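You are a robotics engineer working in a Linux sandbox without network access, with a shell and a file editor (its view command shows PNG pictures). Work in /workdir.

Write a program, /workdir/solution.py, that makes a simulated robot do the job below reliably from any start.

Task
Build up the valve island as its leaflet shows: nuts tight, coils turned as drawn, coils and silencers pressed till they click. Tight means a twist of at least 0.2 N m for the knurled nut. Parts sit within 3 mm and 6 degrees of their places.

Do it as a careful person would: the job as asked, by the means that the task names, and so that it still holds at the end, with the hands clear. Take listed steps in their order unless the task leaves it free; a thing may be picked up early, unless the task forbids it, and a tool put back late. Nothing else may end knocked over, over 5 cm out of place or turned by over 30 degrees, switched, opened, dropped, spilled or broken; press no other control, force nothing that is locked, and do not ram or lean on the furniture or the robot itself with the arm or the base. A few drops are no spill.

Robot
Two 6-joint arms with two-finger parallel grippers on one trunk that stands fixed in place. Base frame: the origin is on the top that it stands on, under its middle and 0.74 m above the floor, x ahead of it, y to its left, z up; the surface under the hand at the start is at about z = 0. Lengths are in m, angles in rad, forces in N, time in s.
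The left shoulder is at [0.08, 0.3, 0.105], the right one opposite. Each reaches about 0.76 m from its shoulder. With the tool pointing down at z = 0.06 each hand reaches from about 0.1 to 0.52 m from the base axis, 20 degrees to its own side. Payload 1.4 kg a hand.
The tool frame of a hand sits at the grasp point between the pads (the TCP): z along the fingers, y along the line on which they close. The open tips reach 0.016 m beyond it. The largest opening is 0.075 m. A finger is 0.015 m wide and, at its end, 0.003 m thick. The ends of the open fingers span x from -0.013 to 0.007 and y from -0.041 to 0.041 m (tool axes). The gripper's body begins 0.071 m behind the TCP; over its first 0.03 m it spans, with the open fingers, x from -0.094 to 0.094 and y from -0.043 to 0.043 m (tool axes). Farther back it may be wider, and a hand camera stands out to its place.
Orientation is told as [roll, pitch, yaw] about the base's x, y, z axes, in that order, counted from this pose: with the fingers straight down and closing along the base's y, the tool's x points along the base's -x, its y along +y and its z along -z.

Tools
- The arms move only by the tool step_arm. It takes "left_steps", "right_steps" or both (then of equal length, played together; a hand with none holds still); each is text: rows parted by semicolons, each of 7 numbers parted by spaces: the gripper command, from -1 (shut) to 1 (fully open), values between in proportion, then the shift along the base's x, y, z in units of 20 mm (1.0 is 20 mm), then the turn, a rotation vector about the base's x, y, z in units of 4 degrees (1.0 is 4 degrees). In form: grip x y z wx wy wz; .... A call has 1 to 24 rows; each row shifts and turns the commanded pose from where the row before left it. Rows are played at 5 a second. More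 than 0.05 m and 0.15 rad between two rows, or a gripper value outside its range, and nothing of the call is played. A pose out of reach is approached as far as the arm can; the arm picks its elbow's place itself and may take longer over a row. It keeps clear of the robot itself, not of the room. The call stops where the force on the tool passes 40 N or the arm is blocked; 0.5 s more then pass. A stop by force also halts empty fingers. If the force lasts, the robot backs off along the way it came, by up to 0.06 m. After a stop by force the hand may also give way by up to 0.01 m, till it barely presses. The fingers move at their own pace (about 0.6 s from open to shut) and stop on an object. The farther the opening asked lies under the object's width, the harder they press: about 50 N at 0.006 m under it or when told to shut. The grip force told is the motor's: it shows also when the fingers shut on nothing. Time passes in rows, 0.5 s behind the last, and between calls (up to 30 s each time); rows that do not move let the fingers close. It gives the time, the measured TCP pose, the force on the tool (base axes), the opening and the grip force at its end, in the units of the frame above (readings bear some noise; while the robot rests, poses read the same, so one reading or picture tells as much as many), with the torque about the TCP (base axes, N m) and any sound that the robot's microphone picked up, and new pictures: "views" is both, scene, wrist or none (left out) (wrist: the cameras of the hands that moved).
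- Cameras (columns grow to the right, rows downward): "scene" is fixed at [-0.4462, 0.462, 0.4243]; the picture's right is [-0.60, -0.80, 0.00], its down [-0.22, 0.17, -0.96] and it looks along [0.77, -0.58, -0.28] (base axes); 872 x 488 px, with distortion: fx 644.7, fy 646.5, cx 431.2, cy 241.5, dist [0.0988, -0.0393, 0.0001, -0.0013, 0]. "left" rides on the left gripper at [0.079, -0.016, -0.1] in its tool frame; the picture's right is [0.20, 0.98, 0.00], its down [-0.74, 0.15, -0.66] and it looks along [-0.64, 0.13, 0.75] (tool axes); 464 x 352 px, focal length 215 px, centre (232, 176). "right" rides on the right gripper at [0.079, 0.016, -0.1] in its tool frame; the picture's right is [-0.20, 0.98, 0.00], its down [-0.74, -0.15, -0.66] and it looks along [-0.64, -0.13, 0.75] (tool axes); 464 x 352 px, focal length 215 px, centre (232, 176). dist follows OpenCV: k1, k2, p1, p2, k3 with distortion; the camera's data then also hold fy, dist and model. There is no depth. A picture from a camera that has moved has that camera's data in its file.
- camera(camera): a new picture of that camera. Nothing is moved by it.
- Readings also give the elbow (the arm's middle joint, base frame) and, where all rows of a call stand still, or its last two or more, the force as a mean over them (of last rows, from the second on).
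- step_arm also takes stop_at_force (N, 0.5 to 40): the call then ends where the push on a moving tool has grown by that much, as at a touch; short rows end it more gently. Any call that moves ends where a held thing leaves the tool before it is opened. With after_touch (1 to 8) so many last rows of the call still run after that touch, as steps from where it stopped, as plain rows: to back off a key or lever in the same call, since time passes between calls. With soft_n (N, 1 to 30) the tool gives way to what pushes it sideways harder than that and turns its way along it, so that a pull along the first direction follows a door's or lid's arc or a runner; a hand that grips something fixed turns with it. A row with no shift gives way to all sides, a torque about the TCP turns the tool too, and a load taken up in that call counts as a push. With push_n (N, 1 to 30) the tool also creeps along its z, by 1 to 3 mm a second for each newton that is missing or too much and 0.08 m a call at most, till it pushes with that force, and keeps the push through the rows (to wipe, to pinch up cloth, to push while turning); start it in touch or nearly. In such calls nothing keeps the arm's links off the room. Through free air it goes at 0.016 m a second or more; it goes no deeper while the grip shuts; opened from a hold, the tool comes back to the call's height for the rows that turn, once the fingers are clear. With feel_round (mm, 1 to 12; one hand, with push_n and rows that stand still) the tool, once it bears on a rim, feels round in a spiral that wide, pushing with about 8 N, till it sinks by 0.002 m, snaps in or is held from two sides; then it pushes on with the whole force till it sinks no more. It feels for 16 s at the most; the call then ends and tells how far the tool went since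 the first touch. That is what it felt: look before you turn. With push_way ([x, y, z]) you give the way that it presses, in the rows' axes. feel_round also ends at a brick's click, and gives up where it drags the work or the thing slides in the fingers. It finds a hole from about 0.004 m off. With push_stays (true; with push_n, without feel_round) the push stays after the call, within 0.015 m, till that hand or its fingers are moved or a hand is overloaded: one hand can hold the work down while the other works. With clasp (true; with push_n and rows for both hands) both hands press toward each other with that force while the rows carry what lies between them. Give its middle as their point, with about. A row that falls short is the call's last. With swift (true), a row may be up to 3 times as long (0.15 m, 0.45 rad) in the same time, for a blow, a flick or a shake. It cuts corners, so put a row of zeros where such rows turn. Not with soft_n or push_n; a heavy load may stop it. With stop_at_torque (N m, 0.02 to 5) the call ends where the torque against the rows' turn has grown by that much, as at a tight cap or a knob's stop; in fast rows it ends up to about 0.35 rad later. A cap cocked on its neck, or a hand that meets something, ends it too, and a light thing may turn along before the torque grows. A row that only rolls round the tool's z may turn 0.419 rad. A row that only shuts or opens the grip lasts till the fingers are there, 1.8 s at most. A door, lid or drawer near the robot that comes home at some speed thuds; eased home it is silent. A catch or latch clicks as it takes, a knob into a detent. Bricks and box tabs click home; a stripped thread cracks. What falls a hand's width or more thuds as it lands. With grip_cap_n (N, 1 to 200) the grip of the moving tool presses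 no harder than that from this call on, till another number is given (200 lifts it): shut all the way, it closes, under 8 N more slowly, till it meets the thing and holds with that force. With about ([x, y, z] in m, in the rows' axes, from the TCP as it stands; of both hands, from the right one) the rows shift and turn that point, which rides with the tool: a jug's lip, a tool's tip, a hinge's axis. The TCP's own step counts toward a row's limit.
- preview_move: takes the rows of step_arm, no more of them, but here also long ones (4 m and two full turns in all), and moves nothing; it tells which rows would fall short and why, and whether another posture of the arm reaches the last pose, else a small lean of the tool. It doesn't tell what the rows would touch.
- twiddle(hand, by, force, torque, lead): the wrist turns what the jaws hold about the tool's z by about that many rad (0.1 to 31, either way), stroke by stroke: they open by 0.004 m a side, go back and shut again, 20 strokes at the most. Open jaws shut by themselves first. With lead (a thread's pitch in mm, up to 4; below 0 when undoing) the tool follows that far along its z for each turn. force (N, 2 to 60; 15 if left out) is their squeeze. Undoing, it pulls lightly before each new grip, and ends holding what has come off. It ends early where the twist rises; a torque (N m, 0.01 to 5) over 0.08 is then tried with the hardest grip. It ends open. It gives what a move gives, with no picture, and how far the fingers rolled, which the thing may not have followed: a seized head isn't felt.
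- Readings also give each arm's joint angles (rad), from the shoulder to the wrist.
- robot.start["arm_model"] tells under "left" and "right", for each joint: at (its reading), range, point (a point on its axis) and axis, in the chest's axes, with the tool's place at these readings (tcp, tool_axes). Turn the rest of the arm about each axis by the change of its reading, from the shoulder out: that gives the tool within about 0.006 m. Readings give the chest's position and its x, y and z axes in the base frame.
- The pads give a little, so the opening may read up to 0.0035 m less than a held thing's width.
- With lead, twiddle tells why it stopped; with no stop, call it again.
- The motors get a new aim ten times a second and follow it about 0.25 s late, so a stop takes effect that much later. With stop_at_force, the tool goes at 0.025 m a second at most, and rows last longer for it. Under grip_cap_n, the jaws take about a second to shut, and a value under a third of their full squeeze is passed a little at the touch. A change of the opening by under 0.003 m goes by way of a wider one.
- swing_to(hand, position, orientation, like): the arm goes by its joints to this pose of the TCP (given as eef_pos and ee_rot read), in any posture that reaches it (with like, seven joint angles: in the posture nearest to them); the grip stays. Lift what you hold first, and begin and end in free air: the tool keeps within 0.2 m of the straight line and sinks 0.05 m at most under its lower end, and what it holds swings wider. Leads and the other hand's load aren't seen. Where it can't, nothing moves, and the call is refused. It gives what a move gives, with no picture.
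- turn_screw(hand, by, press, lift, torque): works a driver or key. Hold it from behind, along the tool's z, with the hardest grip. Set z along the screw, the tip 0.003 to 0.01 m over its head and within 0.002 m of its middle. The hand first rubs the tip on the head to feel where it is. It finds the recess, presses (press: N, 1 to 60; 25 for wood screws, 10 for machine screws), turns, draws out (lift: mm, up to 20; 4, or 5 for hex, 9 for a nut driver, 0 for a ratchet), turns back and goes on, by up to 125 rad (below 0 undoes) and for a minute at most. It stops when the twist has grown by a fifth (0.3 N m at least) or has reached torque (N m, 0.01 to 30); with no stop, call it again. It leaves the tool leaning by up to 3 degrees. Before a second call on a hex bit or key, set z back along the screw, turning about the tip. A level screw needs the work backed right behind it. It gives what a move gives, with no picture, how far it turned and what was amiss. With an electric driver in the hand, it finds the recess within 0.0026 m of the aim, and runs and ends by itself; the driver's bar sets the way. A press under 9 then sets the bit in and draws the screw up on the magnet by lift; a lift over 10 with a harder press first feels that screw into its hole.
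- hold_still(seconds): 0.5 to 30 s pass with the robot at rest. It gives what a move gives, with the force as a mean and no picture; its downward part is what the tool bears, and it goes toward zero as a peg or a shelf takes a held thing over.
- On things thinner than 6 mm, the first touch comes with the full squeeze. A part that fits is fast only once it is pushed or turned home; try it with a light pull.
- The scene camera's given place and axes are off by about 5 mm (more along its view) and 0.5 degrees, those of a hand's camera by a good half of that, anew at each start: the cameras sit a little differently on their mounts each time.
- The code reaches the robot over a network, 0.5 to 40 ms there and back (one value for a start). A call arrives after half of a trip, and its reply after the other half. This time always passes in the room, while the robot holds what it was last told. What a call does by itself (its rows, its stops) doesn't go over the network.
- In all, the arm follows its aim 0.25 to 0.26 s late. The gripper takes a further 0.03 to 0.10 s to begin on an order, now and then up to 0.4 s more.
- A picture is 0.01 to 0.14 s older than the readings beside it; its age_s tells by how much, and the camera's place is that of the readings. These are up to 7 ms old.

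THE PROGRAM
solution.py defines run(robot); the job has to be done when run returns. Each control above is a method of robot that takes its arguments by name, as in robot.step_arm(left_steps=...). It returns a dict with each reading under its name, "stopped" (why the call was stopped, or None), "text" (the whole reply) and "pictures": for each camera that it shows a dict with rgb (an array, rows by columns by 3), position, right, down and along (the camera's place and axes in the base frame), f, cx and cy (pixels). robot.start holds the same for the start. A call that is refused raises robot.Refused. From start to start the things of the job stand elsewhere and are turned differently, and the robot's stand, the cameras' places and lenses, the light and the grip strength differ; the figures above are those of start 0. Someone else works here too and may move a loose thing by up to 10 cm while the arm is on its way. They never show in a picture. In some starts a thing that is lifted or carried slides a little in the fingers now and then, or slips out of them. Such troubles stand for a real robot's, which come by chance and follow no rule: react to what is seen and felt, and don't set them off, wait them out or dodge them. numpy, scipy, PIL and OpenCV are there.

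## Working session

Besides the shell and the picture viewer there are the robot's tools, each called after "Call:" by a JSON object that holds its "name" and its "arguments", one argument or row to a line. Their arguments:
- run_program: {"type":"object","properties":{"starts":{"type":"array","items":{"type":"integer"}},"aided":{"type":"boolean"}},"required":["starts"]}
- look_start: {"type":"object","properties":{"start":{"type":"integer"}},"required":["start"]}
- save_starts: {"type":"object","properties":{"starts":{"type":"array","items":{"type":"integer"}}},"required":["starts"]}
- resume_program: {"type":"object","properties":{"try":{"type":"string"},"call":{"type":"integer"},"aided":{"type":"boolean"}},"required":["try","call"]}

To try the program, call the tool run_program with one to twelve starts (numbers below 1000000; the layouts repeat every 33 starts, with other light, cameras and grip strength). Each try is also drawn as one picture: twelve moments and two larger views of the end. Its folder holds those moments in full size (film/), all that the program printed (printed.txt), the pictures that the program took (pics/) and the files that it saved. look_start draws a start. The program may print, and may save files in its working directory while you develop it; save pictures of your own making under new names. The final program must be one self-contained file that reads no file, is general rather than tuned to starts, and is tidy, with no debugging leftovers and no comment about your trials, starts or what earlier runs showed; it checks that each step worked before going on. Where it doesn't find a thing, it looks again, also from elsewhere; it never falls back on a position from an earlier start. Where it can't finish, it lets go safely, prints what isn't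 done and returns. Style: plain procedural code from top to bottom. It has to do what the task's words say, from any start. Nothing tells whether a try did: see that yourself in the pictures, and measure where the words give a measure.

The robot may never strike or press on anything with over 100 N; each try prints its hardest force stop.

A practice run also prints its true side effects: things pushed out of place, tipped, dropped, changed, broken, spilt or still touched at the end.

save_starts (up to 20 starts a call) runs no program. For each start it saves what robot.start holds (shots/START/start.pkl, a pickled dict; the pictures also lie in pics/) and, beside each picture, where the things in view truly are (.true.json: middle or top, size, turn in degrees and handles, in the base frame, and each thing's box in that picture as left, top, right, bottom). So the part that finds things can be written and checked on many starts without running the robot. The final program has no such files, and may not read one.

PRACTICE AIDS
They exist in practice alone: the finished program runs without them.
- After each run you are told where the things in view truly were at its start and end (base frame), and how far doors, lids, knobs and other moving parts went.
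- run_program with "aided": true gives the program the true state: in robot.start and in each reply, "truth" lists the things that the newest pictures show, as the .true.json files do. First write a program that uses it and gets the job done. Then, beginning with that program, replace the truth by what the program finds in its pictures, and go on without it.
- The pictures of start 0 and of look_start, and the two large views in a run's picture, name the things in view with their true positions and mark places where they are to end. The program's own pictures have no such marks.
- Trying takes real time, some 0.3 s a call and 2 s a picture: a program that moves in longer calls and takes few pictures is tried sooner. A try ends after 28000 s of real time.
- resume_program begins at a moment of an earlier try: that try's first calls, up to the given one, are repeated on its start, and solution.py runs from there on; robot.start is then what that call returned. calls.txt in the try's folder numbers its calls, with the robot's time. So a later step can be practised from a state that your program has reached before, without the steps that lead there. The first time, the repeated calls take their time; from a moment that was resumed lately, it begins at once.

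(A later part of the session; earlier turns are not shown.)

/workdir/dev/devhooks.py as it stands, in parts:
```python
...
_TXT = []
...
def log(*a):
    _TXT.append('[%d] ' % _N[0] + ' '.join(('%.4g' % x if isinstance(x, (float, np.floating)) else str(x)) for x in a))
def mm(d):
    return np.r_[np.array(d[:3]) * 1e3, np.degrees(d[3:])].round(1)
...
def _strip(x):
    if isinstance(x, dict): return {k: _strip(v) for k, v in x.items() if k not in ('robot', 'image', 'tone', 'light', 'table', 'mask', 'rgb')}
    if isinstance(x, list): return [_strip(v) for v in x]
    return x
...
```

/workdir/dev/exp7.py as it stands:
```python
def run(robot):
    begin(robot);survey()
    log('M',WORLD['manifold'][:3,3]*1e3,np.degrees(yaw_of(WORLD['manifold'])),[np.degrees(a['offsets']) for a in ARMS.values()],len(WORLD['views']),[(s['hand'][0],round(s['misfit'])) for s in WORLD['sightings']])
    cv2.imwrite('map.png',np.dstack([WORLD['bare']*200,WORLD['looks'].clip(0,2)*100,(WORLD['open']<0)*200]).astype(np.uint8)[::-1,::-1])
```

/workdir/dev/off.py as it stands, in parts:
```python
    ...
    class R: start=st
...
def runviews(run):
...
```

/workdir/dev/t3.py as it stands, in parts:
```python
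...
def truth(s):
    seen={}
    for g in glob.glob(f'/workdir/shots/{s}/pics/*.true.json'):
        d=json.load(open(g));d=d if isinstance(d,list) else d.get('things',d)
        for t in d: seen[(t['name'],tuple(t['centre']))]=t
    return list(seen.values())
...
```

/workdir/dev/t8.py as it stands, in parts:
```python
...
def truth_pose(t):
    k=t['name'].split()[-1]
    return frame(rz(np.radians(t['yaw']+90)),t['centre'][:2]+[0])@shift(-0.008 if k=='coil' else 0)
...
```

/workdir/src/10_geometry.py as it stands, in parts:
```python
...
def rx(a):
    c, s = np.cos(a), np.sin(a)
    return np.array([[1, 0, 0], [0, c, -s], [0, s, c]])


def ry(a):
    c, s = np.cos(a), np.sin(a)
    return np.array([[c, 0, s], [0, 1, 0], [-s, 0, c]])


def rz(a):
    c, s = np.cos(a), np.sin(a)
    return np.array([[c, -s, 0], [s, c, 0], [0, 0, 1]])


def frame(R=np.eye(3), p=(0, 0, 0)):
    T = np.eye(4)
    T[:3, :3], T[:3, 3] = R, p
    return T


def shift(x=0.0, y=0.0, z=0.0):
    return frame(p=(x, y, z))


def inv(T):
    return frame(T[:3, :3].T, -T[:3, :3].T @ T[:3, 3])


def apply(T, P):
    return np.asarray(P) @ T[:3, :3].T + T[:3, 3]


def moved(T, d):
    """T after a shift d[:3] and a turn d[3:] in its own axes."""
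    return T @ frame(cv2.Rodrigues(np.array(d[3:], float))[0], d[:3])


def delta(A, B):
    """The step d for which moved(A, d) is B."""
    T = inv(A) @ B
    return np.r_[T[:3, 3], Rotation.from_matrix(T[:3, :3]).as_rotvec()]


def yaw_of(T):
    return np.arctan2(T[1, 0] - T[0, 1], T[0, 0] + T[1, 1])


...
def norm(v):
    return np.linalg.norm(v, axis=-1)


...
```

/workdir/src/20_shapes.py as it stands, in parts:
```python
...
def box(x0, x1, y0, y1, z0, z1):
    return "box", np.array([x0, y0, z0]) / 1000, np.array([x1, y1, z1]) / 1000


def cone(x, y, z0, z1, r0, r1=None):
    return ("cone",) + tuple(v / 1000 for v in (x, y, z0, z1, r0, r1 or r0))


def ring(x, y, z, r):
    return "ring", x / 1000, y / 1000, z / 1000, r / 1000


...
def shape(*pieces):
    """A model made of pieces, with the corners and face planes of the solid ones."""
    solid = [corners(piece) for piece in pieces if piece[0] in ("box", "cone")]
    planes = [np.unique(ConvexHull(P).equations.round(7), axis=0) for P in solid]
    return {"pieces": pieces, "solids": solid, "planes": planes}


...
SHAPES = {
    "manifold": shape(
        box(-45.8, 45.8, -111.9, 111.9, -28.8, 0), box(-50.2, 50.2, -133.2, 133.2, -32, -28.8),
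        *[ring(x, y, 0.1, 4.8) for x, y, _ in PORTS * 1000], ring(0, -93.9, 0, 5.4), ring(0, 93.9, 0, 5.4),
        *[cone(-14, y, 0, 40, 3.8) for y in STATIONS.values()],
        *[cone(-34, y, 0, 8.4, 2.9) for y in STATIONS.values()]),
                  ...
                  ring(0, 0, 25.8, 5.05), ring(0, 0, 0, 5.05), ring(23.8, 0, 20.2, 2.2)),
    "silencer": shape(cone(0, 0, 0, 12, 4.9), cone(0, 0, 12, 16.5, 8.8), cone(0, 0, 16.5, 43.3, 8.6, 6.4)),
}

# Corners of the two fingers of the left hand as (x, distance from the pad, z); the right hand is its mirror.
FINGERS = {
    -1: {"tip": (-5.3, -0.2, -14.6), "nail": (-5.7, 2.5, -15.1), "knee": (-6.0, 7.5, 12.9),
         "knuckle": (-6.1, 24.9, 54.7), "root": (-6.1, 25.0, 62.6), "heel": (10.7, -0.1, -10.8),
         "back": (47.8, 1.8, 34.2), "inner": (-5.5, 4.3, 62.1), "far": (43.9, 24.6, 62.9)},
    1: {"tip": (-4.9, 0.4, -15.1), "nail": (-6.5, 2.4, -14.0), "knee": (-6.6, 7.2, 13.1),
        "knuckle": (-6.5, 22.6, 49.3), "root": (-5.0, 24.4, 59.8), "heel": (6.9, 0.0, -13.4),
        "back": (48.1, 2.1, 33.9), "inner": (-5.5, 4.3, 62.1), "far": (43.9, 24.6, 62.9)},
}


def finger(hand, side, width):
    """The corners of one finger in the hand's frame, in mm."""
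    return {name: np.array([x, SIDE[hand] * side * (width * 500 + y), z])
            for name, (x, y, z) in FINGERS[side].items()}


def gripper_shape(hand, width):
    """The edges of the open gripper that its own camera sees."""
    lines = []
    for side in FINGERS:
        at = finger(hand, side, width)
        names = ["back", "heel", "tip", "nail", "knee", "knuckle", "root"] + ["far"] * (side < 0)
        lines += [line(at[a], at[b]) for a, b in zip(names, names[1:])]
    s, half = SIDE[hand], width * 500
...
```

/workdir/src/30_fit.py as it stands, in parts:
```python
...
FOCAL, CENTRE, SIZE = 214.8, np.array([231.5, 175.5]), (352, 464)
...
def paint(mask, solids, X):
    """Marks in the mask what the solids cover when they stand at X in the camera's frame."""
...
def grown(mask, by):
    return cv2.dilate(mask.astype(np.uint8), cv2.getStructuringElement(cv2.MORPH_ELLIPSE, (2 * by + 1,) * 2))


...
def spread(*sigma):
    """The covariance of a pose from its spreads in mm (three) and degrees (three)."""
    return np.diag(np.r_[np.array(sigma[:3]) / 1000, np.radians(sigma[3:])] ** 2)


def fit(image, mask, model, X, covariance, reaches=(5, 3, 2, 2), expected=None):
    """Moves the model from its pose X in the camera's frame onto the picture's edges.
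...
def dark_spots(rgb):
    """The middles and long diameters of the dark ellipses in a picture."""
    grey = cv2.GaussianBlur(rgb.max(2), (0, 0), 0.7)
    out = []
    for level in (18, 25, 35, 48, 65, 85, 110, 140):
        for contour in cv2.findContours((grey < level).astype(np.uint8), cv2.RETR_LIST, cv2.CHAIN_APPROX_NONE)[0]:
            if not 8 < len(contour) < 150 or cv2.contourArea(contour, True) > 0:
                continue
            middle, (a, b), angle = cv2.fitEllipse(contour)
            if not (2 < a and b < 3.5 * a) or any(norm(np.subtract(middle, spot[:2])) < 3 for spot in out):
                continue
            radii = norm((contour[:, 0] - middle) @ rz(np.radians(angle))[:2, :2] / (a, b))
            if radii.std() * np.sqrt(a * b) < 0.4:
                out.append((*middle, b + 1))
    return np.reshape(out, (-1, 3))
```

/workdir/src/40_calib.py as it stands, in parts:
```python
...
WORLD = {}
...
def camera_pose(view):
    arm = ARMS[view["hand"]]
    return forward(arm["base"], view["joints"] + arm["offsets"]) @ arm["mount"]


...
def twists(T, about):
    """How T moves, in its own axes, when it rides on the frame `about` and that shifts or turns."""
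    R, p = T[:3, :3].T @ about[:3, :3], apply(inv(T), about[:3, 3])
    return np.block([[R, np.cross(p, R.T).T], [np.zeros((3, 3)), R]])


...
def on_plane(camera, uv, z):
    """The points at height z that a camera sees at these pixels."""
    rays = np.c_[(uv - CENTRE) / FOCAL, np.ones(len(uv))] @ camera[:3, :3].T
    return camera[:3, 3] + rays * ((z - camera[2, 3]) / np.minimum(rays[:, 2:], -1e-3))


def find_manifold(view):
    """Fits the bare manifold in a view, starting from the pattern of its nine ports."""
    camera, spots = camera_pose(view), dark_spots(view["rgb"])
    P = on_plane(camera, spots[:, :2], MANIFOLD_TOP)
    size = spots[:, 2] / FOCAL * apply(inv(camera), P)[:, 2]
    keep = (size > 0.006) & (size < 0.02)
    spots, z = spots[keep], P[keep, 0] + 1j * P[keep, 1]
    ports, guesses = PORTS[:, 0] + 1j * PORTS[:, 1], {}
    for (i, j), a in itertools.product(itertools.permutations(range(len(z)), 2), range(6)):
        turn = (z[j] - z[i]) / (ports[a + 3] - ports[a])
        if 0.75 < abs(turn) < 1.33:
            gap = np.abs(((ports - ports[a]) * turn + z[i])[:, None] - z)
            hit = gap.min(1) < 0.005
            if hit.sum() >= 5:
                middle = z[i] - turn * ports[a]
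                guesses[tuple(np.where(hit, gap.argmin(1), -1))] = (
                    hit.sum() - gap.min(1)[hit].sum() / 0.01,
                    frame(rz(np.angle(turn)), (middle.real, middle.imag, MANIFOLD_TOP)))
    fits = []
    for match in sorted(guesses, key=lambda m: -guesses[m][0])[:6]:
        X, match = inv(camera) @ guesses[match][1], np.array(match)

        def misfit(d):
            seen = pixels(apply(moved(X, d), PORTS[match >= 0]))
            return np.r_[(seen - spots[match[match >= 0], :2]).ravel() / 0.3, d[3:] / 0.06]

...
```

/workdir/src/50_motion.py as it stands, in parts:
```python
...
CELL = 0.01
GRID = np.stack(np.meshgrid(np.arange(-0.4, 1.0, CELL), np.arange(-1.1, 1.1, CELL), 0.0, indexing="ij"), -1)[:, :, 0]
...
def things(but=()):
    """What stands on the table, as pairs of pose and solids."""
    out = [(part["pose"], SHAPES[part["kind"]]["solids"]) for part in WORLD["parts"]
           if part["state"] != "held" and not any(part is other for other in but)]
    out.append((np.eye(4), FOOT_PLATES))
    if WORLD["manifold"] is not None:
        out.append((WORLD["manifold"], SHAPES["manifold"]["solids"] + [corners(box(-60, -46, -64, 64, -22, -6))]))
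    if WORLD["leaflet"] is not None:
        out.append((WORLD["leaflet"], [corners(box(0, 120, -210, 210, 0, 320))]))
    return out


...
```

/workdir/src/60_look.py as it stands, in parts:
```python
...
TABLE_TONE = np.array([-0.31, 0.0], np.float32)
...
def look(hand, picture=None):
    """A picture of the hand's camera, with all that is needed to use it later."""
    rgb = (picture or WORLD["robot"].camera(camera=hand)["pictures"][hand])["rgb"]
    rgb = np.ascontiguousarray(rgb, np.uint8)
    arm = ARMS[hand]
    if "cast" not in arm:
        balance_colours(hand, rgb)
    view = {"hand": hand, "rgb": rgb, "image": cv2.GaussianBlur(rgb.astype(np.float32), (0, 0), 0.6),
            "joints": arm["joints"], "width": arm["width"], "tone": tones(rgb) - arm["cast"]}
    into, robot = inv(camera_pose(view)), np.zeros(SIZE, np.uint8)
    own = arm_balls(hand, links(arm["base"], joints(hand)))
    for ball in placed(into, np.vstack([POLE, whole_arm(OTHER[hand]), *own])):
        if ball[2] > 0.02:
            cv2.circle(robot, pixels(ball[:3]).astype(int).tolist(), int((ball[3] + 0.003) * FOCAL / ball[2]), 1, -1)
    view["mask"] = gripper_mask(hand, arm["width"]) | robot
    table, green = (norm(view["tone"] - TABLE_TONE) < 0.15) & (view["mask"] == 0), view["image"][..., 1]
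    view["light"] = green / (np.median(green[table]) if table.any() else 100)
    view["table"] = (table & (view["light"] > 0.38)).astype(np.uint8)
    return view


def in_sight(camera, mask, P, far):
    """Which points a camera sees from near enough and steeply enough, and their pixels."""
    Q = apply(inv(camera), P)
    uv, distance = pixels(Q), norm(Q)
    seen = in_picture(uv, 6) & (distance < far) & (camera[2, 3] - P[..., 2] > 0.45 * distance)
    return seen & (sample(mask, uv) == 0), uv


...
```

View /tmp/m.png

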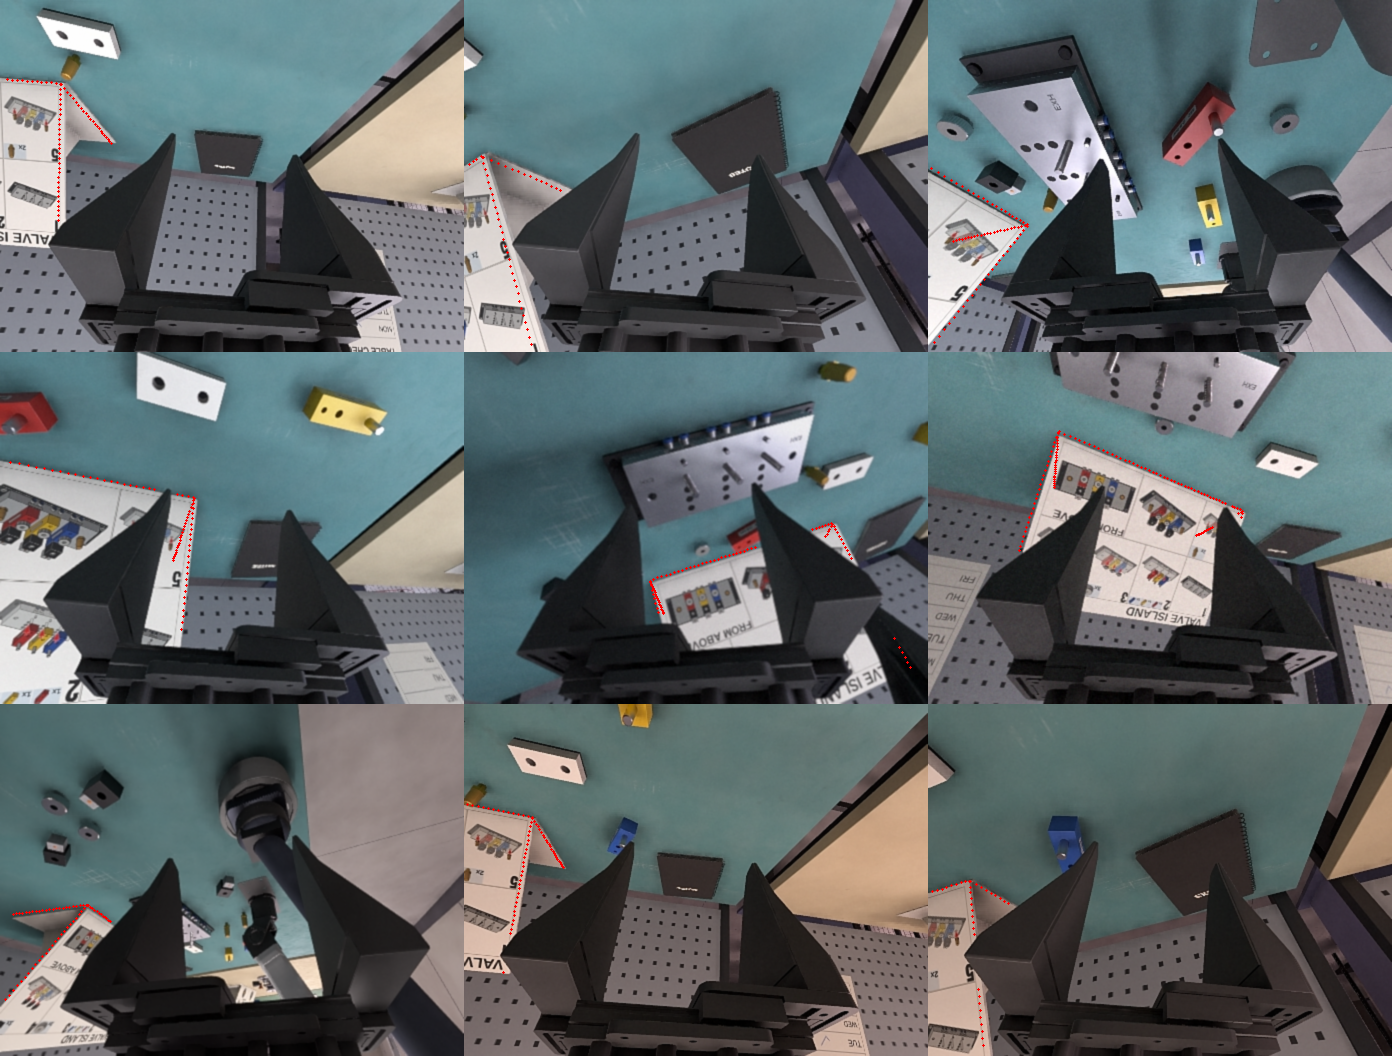

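```bash
cd /workdir && python3 - <<'E'
import re
p='src/20_shapes.py';s=open(p).read()
s=s.replace('''cone(0, 0, 16.5, 43.3, 8.6, 6.4)),
}
''','''cone(0, 0, 16.5, 43.3, 8.6, 6.4)),
    "stand": shape(box(-19, 19, -41, 41, 0, 18), ring(0, -20, 18, 5.4), ring(0, 20, 18, 5.4)),
    "leaflet": shape(box(0, 1, -210, 210, 0, 299)),
}
ROUND = ("nut", "silencer")
LEAFLET_LEAN = frame(ry(np.radians(28)))


def middle(kind):
    P = np.vstack(SHAPES[kind]["solids"])
    return (P.min(0) + P.max(0)) / 2


def rest(kind, R):
    """The pose of a part that lies on the table at the origin, turned by R."""
    x, y, _ = R @ middle(kind)
    return frame(R, (-x, -y, -(np.vstack(SHAPES[kind]["solids"]) @ R[2]).min()))


QUARTER = np.pi / 2
RESTS = {kind: [rest(kind, R) for R in [np.eye(3)] + fallen] for kind, fallen in {
    "valve": [rx(QUARTER), rx(-QUARTER), ry(QUARTER), ry(-QUARTER)],
    "nut": [rx(np.pi), ry(QUARTER)],
    "coil": [rx(np.pi), rx(QUARTER), rx(-QUARTER), ry(-QUARTER)],
    "silencer": [ry(QUARTER + 0.085)],
    "stand": []}.items()}
''')
open(p,'w').write(s)
p='src/30_fit.py';s=open(p).read()
s=s.replace('middle, (a, b), angle','centre, (a, b), angle').replace('np.subtract(middle,','np.subtract(centre,').replace('contour[:, 0] - middle','contour[:, 0] - centre').replace('(*middle,','(*centre,')
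open(p,'w').write(s)
p='src/40_calib.py';s=open(p).read()
s=s.replace('middle = z[i]','centre = z[i]').replace('(middle.real, middle.imag','(centre.real, centre.imag')
s=s.replace('keep = (size','likely = (size').replace('spots[keep], P[keep, 0] + 1j * P[keep, 1]','spots[likely], P[likely, 0] + 1j * P[likely, 1]')
open(p,'w').write(s)
p='src/50_motion.py';s=open(p).read()
s=s.replace('if part["state"] != "held" and','if part["state"] in ("loose", "placed") and').replace('box(0, 120, -210, 210, 0, 320)','box(-5, 120, -215, 215, 0, 320)')
open(p,'w').write(s)
E
cat > src/65_find.py <<'E'
# ---------------------------------------------------------------- finding the leaflet and the parts

KINDS = {"blue": ["valve"], "red": ["valve"], "yellow": ["valve", "silencer"], "grey": ["nut", "coil", "stand"]}


def find_leaflet():
    """Finds the leaflet's board from the notch that its foot leaves in the bare table, then from its edges."""
    bare, guesses = WORLD["bare"].astype(np.float32), []
    around = np.stack(np.meshgrid(*[np.arange(-32, 33) * CELL] * 2, indexing="ij"), -1)
    for yaw in yaw_of(WORLD["manifold"]) + np.radians(np.arange(-40, 41)):
        x, y = np.moveaxis(around @ rz(yaw)[:2, :2], -1, 0)
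        beyond = np.maximum(-x, np.abs(y) - 0.21)
        kernel = np.sign(beyond) * (np.abs(beyond) < 0.03) * (x < 0.12)
        match = cv2.filter2D(bare, -1, kernel / (kernel > 0).sum())
        guesses.append((match.max(), frame(rz(yaw), GRID.reshape(-1, 3)[match.argmax()])))
    match, foot = max(guesses, key=lambda guess: guess[0])
    fits = [(view, fit(view["image"], view["mask"], SHAPES["leaflet"], inv(camera_pose(view)) @ foot @ LEAFLET_LEAN,
                       spread(4, 4, 2, 0.4, 0.4, 0.8), (6, 4, 3, 2))) for view in WORLD["views"]]
    steps = [delta(foot, camera_pose(view) @ f["pose"] @ inv(LEAFLET_LEAN))
             for view, f in fits if f["score"] > 0.7 and f["count"] > 80]
    log('leaflet', match, foot[:2, 3], np.degrees(yaw_of(foot)), len(steps))  # DEV
    if match > 0.6 and steps:
        WORLD["leaflet"] = moved(foot, np.median(steps, axis=0) * (1, 1, 0, 0, 0, 1)) @ LEAFLET_LEAN


def colours(view):
    """For each colour of the parts, the pixels that have it."""
    red, blue = np.moveaxis(view["tone"], -1, 0)
    out = {"blue": blue > 0.25, "yellow": blue < -0.28, "red": (red > 0.2) & (blue >= -0.28)}
    dark = view["light"] < 0.55 * cv2.morphologyEx(view["light"].clip(0, 1.2), cv2.MORPH_CLOSE, np.ones((81, 81)))
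    gaudy = cv2.morphologyEx(sum(out.values()).astype(np.uint8), cv2.MORPH_OPEN, np.ones((3, 3)))
    out["grey"] = ((norm(view["tone"] - TABLE_TONE) > 0.15) | dark) & (grown(gaudy, 2) == 0)
    return {colour: cv2.morphologyEx(found.astype(np.uint8), cv2.MORPH_CLOSE, np.ones((5, 5)))
            for colour, found in out.items()}


def covered(view, but):
    """The pixels where the robot or a known thing is in the picture."""
    into, mask = inv(camera_pose(view)), np.zeros(SIZE, np.uint8)
    for T, solids in things(but):
        paint(mask, SHAPES["leaflet"]["solids"] if T is WORLD["leaflet"] else solids, into @ T)
    return grown(mask, 3) | view["mask"]


def place_of(part):
    return apply(part["pose"], middle(part["kind"]))


def fit_lying(view, mask, part, slack, reaches):
    """Fits a part that lies about where it is thought to. Gives a find: the part's pose and how sure that is."""
    camera, kind = camera_pose(view), part["kind"]
    lever = twists(part["pose"], shift(*place_of(part)))
    turn = 0.01 if kind in ROUND and abs(part["pose"][2, 2]) > 0.9 else 2 * slack
    found = fit(view["image"], mask, SHAPES[kind], inv(camera) @ part["pose"],
                lever @ spread(slack, slack, 1.5, 0.4, 0.4, turn) @ lever.T, reaches)
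    figure = paint(np.zeros(SIZE, np.uint8), SHAPES[kind]["solids"], found["pose"])
    inside, outside = (view["colours"][part["colour"]][(area > 0) & (mask == 0)]
                       for area in (figure, grown(figure, 5) - grown(figure, 2)))
    likeness = inside.sum() / (len(inside) + 1) - outside.sum() / (len(outside) + 1)
    return {"kind": kind, "colour": part["colour"], "pose": camera @ found["pose"], "count": found["count"],
            "fit": found, "like": likeness,  # DEV
            "sure": found["score"] * np.clip(likeness / 0.6, 0, 1) * min(1, found["seen"] / 0.7)}


def lay_over(view, mask, blob, kind, pose):
    """Shifts a part over the table till its figure lies on the blob. Gives how well they agree, and the pose."""
    camera, goal = camera_pose(view), cv2.moments(blob)
    for _ in range(2):
        figure = paint(np.zeros(SIZE, np.uint8), SHAPES[kind]["solids"], inv(camera) @ pose) & ~mask
        uv = np.array([(m["m10"], m["m01"]) / np.float64(m["m00"] + 1e-6) for m in (goal, cv2.moments(figure))])
        there, here = on_plane(camera, uv, apply(pose, middle(kind))[2])
        pose = shift(*(there - here)) @ pose
    return cv2.countNonZero(figure & blob) / cv2.countNonZero(figure | blob), pose


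def spot(view, wanted, fallen):
    """The finds of the wanted parts in a view; with `fallen`, also of those that don't stand upright."""
    camera, finds = camera_pose(view), []
    mask = covered(view, [part for part in WORLD["parts"] if part["state"] == "loose"])
    for colour, kind in sorted({(part["colour"], part["kind"]) for part in wanted}):
        count, labels, stats, centres = cv2.connectedComponentsWithStats(view["colours"][colour] & ~mask)
        places = on_plane(camera, np.nan_to_num(centres), middle(kind)[2])
        near = in_sight(camera, np.zeros(SIZE, np.uint8), places, 0.48)[0]
        for label in (k for k in range(1, count) if near[k] and stats[k, 4] > 30):
            blob, place = (labels == label).astype(np.uint8), shift(*places[label, :2])
            size = paint(np.zeros(SIZE, np.uint8), SHAPES[kind]["solids"], inv(camera) @ place).sum()
            if not 0.3 * size < stats[label, 4] < 2.8 * size:
                continue
            guesses = [lay_over(view, mask, blob, kind, place @ frame(rz(yaw)) @ lying)
                       for lying in RESTS[kind][:None if fallen else 1] for yaw in yaws(kind, lying)]
            fits = [fit_lying(view, mask, {"kind": kind, "colour": colour, "pose": pose}, 5, (5, 3, 2, 2))
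                    for overlap, pose in sorted(guesses, key=lambda g: -g[0])[:12 if fallen else 4] if overlap > 0.4]
            finds += sorted((f for f in fits if f["sure"] > 0.4), key=lambda f: -f["sure"])[:1]
    return finds


def yaws(kind, lying):
    """The turns about the vertical that make a difference for a part that lies so."""
    return [0.0] if kind in ROUND and abs(lying[2, 2]) > 0.9 else np.radians(np.arange(0, 360, 15))


def gather(finds):
    """Merges the finds of many views into one for each place, the surest first."""
    def weight(find):
        return (find["sure"] - 0.3) ** 2 * np.sqrt(find["count"])

    out = []
    for find in sorted(finds, key=weight, reverse=True):
        same = [other for other in out if other["kind"] == find["kind"] and norm(place_of(other) - place_of(find)) < 0.02]
        if same:
            same[0]["weight"] += weight(find)
        else:
            out.append(dict(find, weight=weight(find)))
    return sorted(out, key=lambda find: -find["weight"])


E
sed -i 's/^    return view$/    view["colours"] = colours(view)\n    return view/' src/60_look.py
sed -i "s/'table', 'mask', 'rgb')/'table', 'mask', 'rgb', 'colours', 'fit')/" dev/devhooks.py
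python3 dev/build.py dev/exp7.py && cd dev && cat > t10.py <<'E'
from t8 import *
import time,sys
W=[dict(kind=k,colour=c) for c in KINDS for k in KINDS[c]]
for run in sys.argv[1:]:
    s=int(run.split('start')[1]);st,V=runviews(run);T=truth(s%33);WORLD['views']=list(V.values());WORLD['parts']=[]
    t0=time.time();find_leaflet();print(run,sol._TXT[-1],time.time()-t0)
    if WORLD['leaflet'] is not None: print(mm(delta(truth_pose([t for t in T if t['name']=='leaflet'][0])@shift(-.0965),WORLD['leaflet']@inv(LEAFLET_LEAN))))
    F=[f for v in V.values() for f in spot(v,W,False)];print('t',time.time()-t0)
    for f in gather(F):
        d=min((delta(truth_pose(t),f['pose']) for t in T if t['name'].endswith(f['kind'])),key=lambda d:norm(d[:3]))
        print('  ' if norm(d[:3])<.02 else 'XX',f['colour'],f['kind'],'w %.2f sure %.2f like %.2f n %d'%(f['weight'],f['sure'],f['like'],f['count']),mm(d)[[0,1,2,5]] if norm(d[:3])<.02 else f['pose'][:2,3])
E
python3 t10.py 010_start0 011_start7 011_start6
```

```text
010_start0 [0] leaflet 0.8889 [ 0.51 -0.18] 8.995 17 0.21132111549377441
[ 5.8 -5.4  0.   0.  -0.   0.3]
t 5.374472141265869
   grey coil w 44.06 sure 0.98 like 0.83 n 104 [-1.7 -1.1 -0.3  0.9]
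   yellow valve w 42.71 sure 0.98 like 0.86 n 156 [ 0.5  1.7  0.4 -0.7]
   red valve w 42.58 sure 0.99 like 0.89 n 191 [1.  4.7 0.7 0.4]
   grey coil w 35.14 sure 0.99 like 0.90 n 104 [ 5.5  0.8 -0.4 -0.9]
   grey stand w 32.17 sure 0.94 like 0.94 n 120 [ 1.9 -1.8  0.1  0.2]
   grey nut w 31.97 sure 0.94 like 0.79 n 66 [ 2.6 -0.  -0.  59. ]
   grey nut w 22.36 sure 1.00 like 1.00 n 69 [ 2.9 -1.4 -0.2 33. ]
   blue valve w 16.37 sure 0.95 like 0.71 n 139 [ 2.2  3.3 -0.4 -0.1]
   yellow silencer w 16.19 sure 0.91 like 0.89 n 60 [  -3.3   -0.7    0.2 -120. ]
   yellow silencer w 14.40 sure 0.84 like 0.77 n 61 [ -0.5   2.1  -0.2 -83. ]
   grey coil w 11.32 sure 0.98 like 0.72 n 104 [ 3.2  2.1  0.8 -0.3]
   grey nut w 6.48 sure 0.92 like 0.88 n 61 [ -4.5   0.4   0.  -71. ]
XX grey coil w 0.30 sure 0.45 like 0.69 n 51 [0.37 0.1 ]
XX yellow silencer w 0.28 sure 0.47 like 0.69 n 26 [ 0.136 -0.031]
XX yellow silencer w 0.15 sure 0.46 like 0.74 n 34 [0.113 0.036]
XX grey nut w 0.13 sure 0.42 like 0.59 n 29 [ 0.404 -0.103]
011_start7 [0] leaflet 0.8093 [0.46 0.31] -2.802 12 0.20397591590881348
[ 6.2 14.2  0.  -0.  -0.   0.3]
t 4.847152233123779
   grey coil w 34.66 sure 1.00 like 0.92 n 106 [ 1.7 -2.9  0.8  0.8]
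   grey coil w 32.81 sure 0.95 like 0.71 n 102 [-1.2 -0.7  0.7  1. ]
   red valve w 25.95 sure 0.96 like 0.89 n 156 [ 2.5 -1.5 -1.   0. ]
   yellow valve w 22.98 sure 0.94 like 0.88 n 151 [6.4 0.3 1.  0.5]
   grey nut w 19.56 sure 0.90 like 0.87 n 64 [   1.3   -2.7   -0.3 -136. ]
   grey coil w 19.37 sure 0.89 like 0.94 n 101 [ 1.5 -5.8  0.5 -1.3]
   grey stand w 14.74 sure 0.85 like 0.82 n 109 [-0.9  3.8  0.   0.5]
   grey nut w 11.69 sure 0.88 like 0.93 n 60 [ -3.1  -6.7  -0.1 -39. ]
   blue valve w 10.14 sure 0.95 like 0.90 n 155 [7.4 1.9 0.8 0.9]
   grey nut w 10.01 sure 0.93 like 0.80 n 64 [  0.2   9.9  -0.  156. ]
   yellow silencer w 8.40 sure 0.79 like 0.88 n 60 [   0.7   -2.3    0.1 -128. ]
   yellow silencer w 5.74 sure 0.78 like 0.82 n 58 [  0.7  -3.7  -0.3 162. ]
XX red valve w 0.41 sure 0.53 like 0.64 n 57 [0.365 0.307]
XX grey stand w 0.28 sure 0.47 like 0.56 n 46 [0.385 0.063]
XX grey nut w 0.23 sure 0.47 like 0.89 n 26 [0.366 0.06 ]
XX grey coil w 0.15 sure 0.46 like 0.74 n 36 [0.504 0.742]
XX grey coil w 0.12 sure 0.45 like 0.79 n 28 [0.298 0.422]
XX grey coil w 0.08 sure 0.41 like 0.62 n 43 [0.31  0.451]
XX grey nut w 0.08 sure 0.42 like 0.81 n 27 [0.491 0.753]
011_start6 [0] leaflet 0.5463 [ 0.41 -0.43] -89.94 2 0.18186092376708984
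t 6.504633665084839
   blue valve w 43.96 sure 0.99 like 0.71 n 162 [-3.9 -3.9 -1.6  0.5]
   red valve w 39.82 sure 0.97 like 0.84 n 171 [ 4.4  0.6 -0.9 -0.5]
   grey coil w 35.53 sure 0.97 like 0.82 n 103 [ 2.7 -2.7 -0.   0.1]
   grey coil w 27.25 sure 0.94 like 0.83 n 113 [ 2.8  5.5  1.5 -0. ]
   grey coil w 26.58 sure 0.96 like 0.94 n 96 [ 2.8  0.2 -0.2  1. ]
   grey nut w 23.30 sure 0.92 like 0.82 n 55 [  3.2   6.   -0.1 110. ]
   grey nut w 22.84 sure 0.90 like 0.93 n 57 [ -11.     2.5    0.1 -157. ]
   yellow valve w 19.12 sure 0.95 like 0.88 n 149 [-1.2 -3.1 -1.7  0.6]
   grey nut w 17.21 sure 0.89 like 0.66 n 55 [ -2.5  -4.5  -0.5 -38. ]
   grey stand w 14.43 sure 0.94 like 0.94 n 120 [  -2.3    7.2    0.4 -179. ]
   yellow silencer w 9.82 sure 0.77 like 0.72 n 57 [ -2.1   3.6  -0.5 145. ]
   yellow silencer w 4.04 sure 0.81 like 0.65 n 60 [ 4.4  6.7 -0.3 57. ]
XX grey stand w 0.53 sure 0.51 like 0.73 n 46 [0.26  0.057]
XX grey stand w 0.31 sure 0.49 like 0.52 n 73 [ 0.108 -0.029]
XX grey stand w 0.25 sure 0.42 like 0.71 n 38 [0.264 0.101]
XX grey coil w 0.20 sure 0.44 like 0.55 n 33 [0.303 0.169]
XX grey coil w 0.17 sure 0.42 like 0.59 n 45 [ 0.653 -0.026]
XX grey nut w 0.14 sure 0.47 like 0.98 n 24 [ 0.696 -0.012]
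XX grey coil w 0.09 sure 0.43 like 0.69 n 24 [ 0.683 -0.01 ]
XX yellow silencer w 0.08 sure 0.43 like 0.78 n 22 [0.658 0.222]
XX grey coil w 0.07 sure 0.42 like 0.59 n 27 [-0.057 -0.031]
XX grey stand w 0.06 sure 0.40 like 0.84 n 36 [ 0.463 -0.329]
XX grey nut w 0.06 sure 0.41 like 0.52 n 21 [0.251 0.031]
```

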